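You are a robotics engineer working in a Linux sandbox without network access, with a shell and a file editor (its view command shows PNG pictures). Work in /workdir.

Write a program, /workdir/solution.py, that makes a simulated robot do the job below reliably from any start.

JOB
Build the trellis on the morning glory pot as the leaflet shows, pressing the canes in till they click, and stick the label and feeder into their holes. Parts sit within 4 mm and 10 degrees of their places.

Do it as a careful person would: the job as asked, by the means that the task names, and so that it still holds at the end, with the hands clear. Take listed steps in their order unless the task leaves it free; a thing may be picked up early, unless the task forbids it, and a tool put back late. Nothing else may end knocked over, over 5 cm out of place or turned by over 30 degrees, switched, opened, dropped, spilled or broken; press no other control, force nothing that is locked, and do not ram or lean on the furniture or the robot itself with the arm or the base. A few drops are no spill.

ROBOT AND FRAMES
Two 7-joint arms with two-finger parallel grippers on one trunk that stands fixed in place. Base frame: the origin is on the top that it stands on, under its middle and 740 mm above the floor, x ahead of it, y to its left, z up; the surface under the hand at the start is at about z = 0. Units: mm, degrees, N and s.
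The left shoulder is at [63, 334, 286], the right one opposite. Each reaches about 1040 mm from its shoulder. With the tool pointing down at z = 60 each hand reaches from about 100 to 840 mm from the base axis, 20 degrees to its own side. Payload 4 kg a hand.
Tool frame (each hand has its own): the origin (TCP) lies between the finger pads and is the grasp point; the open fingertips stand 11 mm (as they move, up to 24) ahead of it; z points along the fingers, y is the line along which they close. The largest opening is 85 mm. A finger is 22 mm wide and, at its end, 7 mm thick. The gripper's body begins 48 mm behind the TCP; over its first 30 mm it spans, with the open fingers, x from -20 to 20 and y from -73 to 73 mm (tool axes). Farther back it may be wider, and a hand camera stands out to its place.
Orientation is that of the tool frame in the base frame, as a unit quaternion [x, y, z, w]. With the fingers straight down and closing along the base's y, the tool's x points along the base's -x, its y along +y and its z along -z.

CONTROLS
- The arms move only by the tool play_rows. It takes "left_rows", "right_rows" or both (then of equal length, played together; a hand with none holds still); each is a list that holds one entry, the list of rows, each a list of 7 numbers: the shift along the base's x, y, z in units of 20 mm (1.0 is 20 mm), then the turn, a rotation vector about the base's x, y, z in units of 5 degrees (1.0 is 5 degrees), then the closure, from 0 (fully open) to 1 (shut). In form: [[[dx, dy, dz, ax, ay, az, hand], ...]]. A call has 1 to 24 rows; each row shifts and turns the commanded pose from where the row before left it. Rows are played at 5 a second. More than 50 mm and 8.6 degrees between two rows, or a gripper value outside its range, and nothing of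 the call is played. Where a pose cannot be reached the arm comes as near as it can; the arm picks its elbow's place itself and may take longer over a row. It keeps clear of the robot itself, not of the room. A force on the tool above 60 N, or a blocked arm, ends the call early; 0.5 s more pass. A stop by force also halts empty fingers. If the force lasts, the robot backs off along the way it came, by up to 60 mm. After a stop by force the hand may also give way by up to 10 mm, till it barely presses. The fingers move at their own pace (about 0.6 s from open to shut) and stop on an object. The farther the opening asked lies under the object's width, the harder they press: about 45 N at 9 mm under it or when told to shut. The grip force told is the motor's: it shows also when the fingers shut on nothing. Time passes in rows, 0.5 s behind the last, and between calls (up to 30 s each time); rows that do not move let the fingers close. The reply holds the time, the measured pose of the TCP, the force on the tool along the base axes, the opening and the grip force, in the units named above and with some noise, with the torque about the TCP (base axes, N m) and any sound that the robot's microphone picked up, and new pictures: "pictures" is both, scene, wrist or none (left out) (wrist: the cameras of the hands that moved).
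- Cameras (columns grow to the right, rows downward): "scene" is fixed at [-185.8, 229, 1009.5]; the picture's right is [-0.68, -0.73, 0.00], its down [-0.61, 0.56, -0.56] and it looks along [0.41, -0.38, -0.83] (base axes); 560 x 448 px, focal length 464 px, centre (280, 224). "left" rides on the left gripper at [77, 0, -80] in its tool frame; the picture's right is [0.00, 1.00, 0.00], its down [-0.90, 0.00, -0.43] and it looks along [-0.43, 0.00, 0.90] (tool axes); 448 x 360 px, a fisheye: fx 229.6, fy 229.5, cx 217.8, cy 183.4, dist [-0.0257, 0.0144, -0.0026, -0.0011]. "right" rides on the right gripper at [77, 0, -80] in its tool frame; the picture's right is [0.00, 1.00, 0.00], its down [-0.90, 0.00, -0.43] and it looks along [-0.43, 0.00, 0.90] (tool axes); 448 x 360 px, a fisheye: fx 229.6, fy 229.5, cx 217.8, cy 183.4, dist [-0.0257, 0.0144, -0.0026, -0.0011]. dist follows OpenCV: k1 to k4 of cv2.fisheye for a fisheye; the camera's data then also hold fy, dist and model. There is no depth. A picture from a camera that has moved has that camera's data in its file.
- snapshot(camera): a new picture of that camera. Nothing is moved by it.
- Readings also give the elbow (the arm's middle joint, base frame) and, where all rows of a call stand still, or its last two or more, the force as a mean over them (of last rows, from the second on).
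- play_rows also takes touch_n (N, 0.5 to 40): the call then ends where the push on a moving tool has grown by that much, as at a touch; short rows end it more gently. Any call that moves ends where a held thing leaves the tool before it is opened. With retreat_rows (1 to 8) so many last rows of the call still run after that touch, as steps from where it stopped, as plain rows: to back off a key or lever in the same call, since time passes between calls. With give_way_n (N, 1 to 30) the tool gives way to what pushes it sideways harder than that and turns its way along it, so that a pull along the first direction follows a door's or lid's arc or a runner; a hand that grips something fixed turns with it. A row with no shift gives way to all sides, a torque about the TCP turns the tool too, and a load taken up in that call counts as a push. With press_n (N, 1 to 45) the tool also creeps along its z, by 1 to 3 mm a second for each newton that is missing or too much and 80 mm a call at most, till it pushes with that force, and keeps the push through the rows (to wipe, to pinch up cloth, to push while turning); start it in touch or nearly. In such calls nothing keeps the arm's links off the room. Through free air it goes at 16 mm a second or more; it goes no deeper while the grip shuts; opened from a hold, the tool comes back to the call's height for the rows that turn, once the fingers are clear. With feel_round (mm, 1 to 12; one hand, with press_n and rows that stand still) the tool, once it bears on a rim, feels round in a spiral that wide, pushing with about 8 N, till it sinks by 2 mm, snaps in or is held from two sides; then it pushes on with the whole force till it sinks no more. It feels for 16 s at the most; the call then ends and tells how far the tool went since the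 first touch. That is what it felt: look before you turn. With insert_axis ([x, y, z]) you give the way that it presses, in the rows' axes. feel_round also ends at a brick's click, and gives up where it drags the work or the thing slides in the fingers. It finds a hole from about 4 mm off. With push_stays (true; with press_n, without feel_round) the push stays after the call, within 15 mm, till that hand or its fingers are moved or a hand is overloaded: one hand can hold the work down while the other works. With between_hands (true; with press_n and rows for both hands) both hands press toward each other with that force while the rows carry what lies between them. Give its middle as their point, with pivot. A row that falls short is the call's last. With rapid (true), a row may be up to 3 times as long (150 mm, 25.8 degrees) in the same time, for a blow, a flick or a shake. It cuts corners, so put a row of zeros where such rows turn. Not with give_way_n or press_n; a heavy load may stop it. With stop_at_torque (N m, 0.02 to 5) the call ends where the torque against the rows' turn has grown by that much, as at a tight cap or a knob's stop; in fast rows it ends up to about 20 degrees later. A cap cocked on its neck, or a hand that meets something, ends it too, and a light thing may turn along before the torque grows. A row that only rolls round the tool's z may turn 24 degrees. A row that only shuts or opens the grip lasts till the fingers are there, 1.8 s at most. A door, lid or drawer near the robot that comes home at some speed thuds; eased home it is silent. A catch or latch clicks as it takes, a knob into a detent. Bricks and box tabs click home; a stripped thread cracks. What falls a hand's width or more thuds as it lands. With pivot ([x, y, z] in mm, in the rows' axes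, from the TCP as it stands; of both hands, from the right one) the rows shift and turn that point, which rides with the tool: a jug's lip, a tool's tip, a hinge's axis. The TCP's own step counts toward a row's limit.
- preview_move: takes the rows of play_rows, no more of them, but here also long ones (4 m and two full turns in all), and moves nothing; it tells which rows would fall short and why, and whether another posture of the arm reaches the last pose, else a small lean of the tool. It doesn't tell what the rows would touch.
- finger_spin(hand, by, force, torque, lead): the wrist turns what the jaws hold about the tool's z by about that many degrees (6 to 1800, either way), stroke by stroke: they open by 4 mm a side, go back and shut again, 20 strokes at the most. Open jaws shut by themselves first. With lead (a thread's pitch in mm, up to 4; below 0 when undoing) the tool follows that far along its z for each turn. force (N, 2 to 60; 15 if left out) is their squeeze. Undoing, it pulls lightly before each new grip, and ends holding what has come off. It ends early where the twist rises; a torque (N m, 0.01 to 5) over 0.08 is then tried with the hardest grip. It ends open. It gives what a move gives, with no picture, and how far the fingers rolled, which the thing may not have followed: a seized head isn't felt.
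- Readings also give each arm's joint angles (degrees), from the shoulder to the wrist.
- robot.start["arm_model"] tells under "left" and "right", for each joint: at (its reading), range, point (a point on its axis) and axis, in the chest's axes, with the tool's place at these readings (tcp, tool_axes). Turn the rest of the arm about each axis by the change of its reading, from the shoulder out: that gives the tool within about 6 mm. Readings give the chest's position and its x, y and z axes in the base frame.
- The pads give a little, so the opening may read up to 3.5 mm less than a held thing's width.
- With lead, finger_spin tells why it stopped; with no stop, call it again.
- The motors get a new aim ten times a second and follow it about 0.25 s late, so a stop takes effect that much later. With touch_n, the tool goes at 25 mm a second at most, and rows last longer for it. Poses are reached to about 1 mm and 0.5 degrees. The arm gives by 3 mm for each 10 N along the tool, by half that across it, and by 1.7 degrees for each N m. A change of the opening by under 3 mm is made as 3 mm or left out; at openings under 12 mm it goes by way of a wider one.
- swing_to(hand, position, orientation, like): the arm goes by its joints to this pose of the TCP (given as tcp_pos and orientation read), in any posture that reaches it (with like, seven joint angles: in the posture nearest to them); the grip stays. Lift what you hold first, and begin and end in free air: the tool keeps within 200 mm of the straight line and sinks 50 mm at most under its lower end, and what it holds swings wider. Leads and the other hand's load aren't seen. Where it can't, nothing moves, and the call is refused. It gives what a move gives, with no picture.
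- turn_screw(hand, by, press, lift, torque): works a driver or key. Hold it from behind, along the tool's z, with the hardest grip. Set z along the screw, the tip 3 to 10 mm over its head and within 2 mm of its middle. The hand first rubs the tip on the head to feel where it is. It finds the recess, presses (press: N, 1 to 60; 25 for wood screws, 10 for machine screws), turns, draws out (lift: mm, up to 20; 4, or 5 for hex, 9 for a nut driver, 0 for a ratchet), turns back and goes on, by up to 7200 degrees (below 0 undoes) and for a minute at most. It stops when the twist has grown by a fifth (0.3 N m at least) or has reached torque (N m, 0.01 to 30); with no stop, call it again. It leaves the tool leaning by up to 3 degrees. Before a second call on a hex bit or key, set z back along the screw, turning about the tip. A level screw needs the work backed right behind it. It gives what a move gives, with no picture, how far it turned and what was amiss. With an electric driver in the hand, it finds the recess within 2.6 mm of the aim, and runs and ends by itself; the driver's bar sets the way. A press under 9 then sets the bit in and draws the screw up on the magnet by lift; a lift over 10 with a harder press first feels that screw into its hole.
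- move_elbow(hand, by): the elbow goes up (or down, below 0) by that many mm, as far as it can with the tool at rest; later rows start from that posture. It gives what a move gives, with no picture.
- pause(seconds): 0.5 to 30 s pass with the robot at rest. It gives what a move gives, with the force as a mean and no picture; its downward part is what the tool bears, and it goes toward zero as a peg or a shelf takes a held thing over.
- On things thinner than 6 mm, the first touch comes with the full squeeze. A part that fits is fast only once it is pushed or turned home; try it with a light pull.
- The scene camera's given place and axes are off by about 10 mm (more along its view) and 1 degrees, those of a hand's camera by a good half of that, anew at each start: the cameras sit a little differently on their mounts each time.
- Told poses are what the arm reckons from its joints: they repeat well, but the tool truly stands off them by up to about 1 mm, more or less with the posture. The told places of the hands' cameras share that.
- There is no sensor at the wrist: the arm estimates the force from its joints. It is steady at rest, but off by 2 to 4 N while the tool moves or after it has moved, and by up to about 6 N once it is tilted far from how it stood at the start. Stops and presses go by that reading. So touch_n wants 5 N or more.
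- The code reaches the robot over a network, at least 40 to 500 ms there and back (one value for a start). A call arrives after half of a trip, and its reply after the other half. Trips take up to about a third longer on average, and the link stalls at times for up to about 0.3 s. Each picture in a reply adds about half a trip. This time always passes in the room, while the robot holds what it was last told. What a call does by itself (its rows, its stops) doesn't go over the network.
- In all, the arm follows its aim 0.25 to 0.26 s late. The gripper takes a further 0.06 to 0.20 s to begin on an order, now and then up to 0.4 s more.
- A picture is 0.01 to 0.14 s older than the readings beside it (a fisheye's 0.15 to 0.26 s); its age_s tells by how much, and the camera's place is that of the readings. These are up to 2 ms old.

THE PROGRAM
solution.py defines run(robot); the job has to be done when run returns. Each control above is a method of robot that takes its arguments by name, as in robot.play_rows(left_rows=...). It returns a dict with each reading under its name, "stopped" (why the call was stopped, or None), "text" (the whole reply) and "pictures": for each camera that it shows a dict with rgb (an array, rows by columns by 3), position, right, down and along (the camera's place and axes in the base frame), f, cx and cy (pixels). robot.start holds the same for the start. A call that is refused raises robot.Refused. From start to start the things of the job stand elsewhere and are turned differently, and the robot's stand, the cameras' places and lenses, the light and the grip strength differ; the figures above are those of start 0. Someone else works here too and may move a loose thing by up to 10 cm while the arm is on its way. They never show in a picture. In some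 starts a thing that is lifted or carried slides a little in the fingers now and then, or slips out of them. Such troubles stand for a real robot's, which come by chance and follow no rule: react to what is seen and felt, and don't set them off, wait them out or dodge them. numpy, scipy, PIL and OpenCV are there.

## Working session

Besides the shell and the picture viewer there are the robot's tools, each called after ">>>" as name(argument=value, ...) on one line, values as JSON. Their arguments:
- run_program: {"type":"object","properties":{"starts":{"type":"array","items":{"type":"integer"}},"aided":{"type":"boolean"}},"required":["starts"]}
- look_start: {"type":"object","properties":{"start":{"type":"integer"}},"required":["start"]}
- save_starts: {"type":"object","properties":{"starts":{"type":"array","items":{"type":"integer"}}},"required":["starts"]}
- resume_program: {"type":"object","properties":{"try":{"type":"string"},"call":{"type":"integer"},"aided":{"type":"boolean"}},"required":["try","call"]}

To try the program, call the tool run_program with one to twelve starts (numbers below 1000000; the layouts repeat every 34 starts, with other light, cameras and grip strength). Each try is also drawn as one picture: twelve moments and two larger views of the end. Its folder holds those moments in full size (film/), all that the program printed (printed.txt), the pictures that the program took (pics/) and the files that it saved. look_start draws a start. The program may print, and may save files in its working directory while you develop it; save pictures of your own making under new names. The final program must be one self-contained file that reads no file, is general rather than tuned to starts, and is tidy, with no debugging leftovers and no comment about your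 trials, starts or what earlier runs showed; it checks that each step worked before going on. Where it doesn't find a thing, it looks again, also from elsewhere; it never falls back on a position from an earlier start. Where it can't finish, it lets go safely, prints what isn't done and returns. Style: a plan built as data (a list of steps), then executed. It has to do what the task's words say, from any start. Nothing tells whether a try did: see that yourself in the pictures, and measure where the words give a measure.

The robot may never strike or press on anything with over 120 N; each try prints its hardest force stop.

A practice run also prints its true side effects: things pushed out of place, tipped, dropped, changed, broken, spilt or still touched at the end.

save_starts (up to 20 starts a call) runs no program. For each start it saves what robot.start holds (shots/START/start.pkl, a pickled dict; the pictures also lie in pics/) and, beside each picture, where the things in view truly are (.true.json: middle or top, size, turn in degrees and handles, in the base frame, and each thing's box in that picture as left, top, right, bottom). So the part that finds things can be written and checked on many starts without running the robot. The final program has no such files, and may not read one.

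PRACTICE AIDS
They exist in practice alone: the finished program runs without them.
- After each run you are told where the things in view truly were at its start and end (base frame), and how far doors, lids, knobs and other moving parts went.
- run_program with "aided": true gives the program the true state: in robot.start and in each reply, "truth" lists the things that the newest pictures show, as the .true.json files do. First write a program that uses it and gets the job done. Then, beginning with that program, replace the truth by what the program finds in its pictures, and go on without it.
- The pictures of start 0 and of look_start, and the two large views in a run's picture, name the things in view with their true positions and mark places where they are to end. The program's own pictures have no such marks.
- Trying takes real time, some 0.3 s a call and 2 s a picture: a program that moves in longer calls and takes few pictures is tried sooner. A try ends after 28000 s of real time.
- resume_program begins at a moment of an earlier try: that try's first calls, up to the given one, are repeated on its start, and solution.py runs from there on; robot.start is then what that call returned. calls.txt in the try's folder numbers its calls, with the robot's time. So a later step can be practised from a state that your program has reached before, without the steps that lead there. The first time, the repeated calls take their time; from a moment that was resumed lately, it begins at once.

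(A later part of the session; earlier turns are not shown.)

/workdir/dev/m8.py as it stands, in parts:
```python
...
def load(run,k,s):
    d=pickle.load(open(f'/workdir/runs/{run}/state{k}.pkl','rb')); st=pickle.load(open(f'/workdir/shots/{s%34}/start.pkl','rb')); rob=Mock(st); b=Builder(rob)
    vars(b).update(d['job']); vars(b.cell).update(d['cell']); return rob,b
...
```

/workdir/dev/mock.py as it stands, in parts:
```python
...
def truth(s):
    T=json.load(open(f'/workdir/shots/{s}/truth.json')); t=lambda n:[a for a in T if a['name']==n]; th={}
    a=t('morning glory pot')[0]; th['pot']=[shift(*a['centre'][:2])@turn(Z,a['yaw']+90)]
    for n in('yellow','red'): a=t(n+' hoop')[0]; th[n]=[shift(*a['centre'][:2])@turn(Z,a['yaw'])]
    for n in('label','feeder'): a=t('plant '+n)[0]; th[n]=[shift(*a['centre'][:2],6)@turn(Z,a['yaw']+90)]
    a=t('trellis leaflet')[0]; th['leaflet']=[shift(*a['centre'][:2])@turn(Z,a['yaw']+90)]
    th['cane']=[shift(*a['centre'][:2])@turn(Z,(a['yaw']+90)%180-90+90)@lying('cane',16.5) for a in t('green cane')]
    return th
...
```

View /workdir/v/a.png

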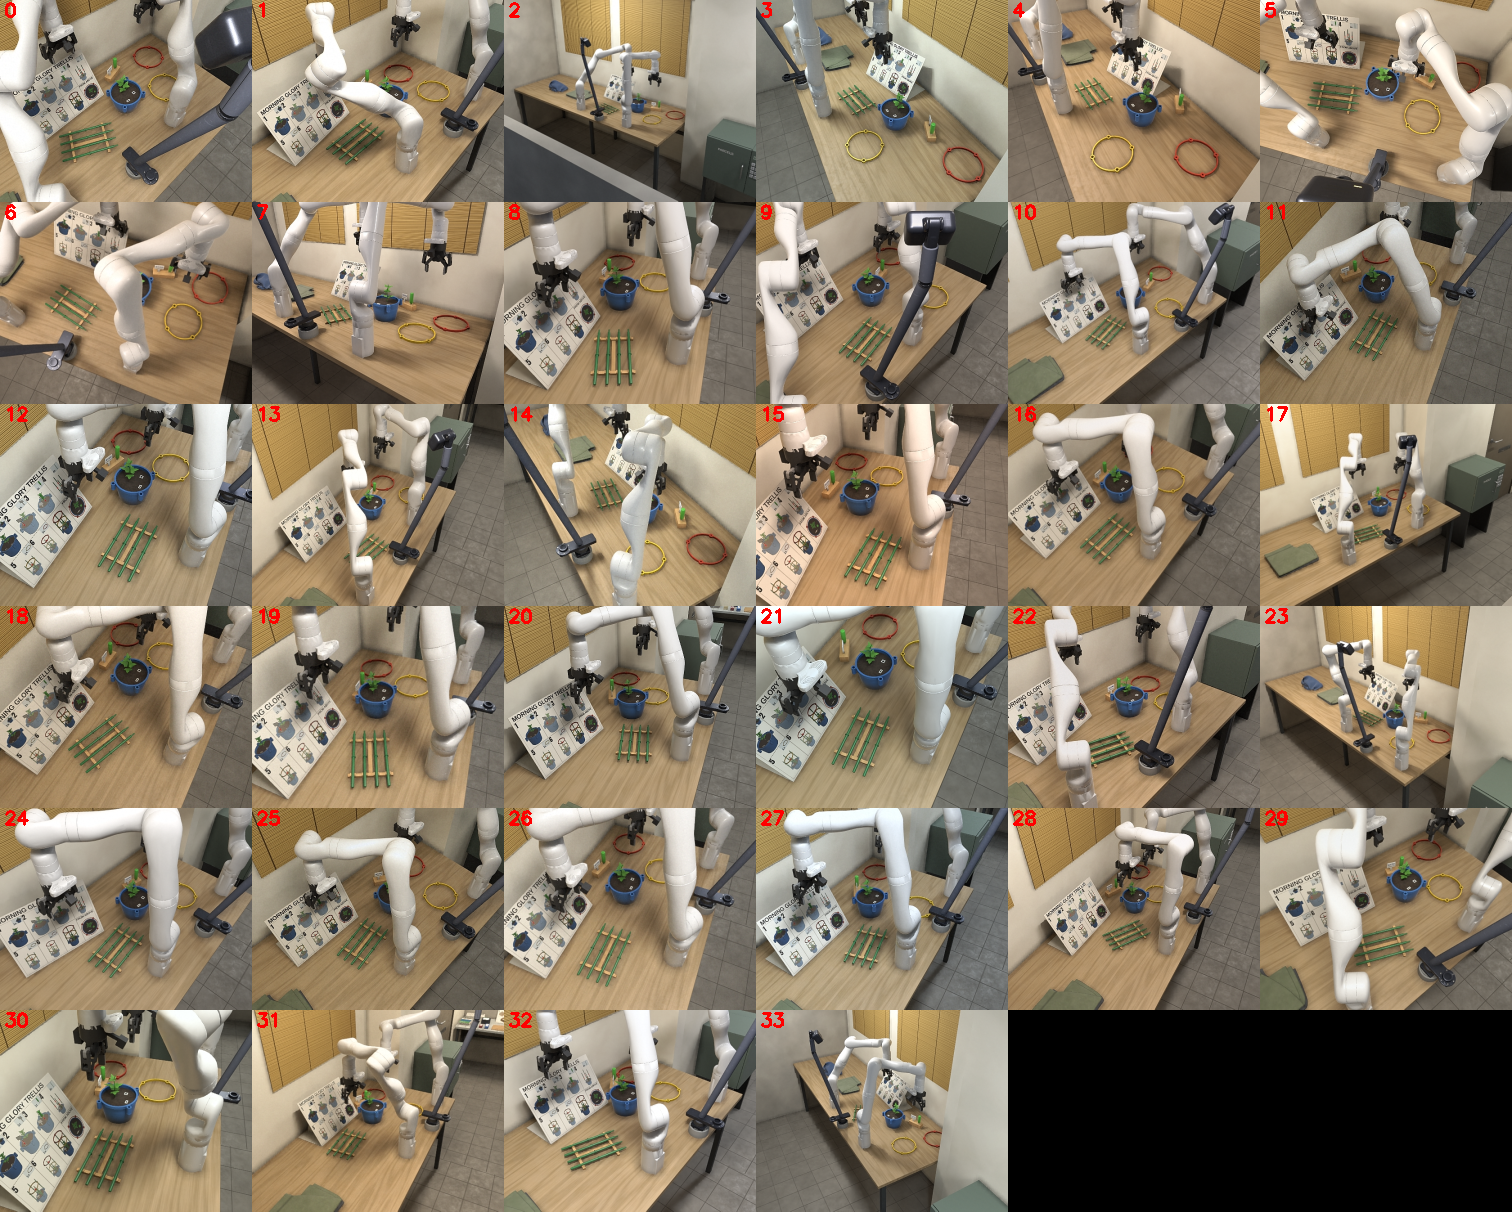

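```bash
cd /workdir; python3 - <<'E'
import json
T=json.load(open('shots/5/truth.json'))
for a in T: print({k:v for k,v in a.items() if k in('name','centre','size','yaw','tilt')})
E
```

```text
{'name': 'yellow hoop', 'centre': [314.0, -155.0, 6.0], 'size': [193.0, 193.0, 12.0], 'yaw': 2.0, 'tilt': 0}
{'name': 'red hoop', 'centre': [603.0, -333.0, 6.0], 'size': [193.0, 193.0, 12.0], 'yaw': -93.0, 'tilt': 0}
{'name': 'plant label', 'centre': [529.0, -92.0, 51.0], 'size': [50.0, 3.0, 89.0], 'yaw': -107.0, 'tilt': 0}
{'name': 'plant feeder', 'centre': [510.0, -151.0, 62.0], 'size': [23.0, 23.0, 112.0], 'yaw': -107.0, 'tilt': 2}
{'name': 'green cane', 'centre': [233.0, 323.0, 17.0], 'size': [17.0, 17.0, 275.0], 'yaw': -173.0, 'tilt': 90}
{'name': 'green cane', 'centre': [275.0, 328.0, 17.0], 'size': [17.0, 17.0, 275.0], 'yaw': 7.0, 'tilt': 90}
{'name': 'green cane', 'centre': [319.0, 334.0, 17.0], 'size': [17.0, 17.0, 275.0], 'yaw': 7.0, 'tilt': 90}
{'name': 'green cane', 'centre': [362.0, 340.0, 17.0], 'size': [17.0, 17.0, 275.0], 'yaw': 7.0, 'tilt': 90}
{'name': 'morning glory pot', 'centre': [405.0, 90.0, 106.0], 'size': [166.0, 166.0, 211.0], 'yaw': -90.0, 'tilt': 0}
{'name': 'trellis leaflet', 'centre': [568.0, 474.0, 133.0], 'size': [420.0, 193.0, 265.0], 'yaw': -83.0, 'tilt': 0}
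{'name': 'label block', 'centre': [520.0, -120.0, 18.0], 'size': [120.0, 44.0, 36.0], 'yaw': -107.0, 'tilt': 0}
{'name': 'cane rest', 'centre': [298.0, 329.0, 8.0], 'size': [182.0, 170.0, 16.0], 'yaw': -83.0, 'tilt': 0}
```

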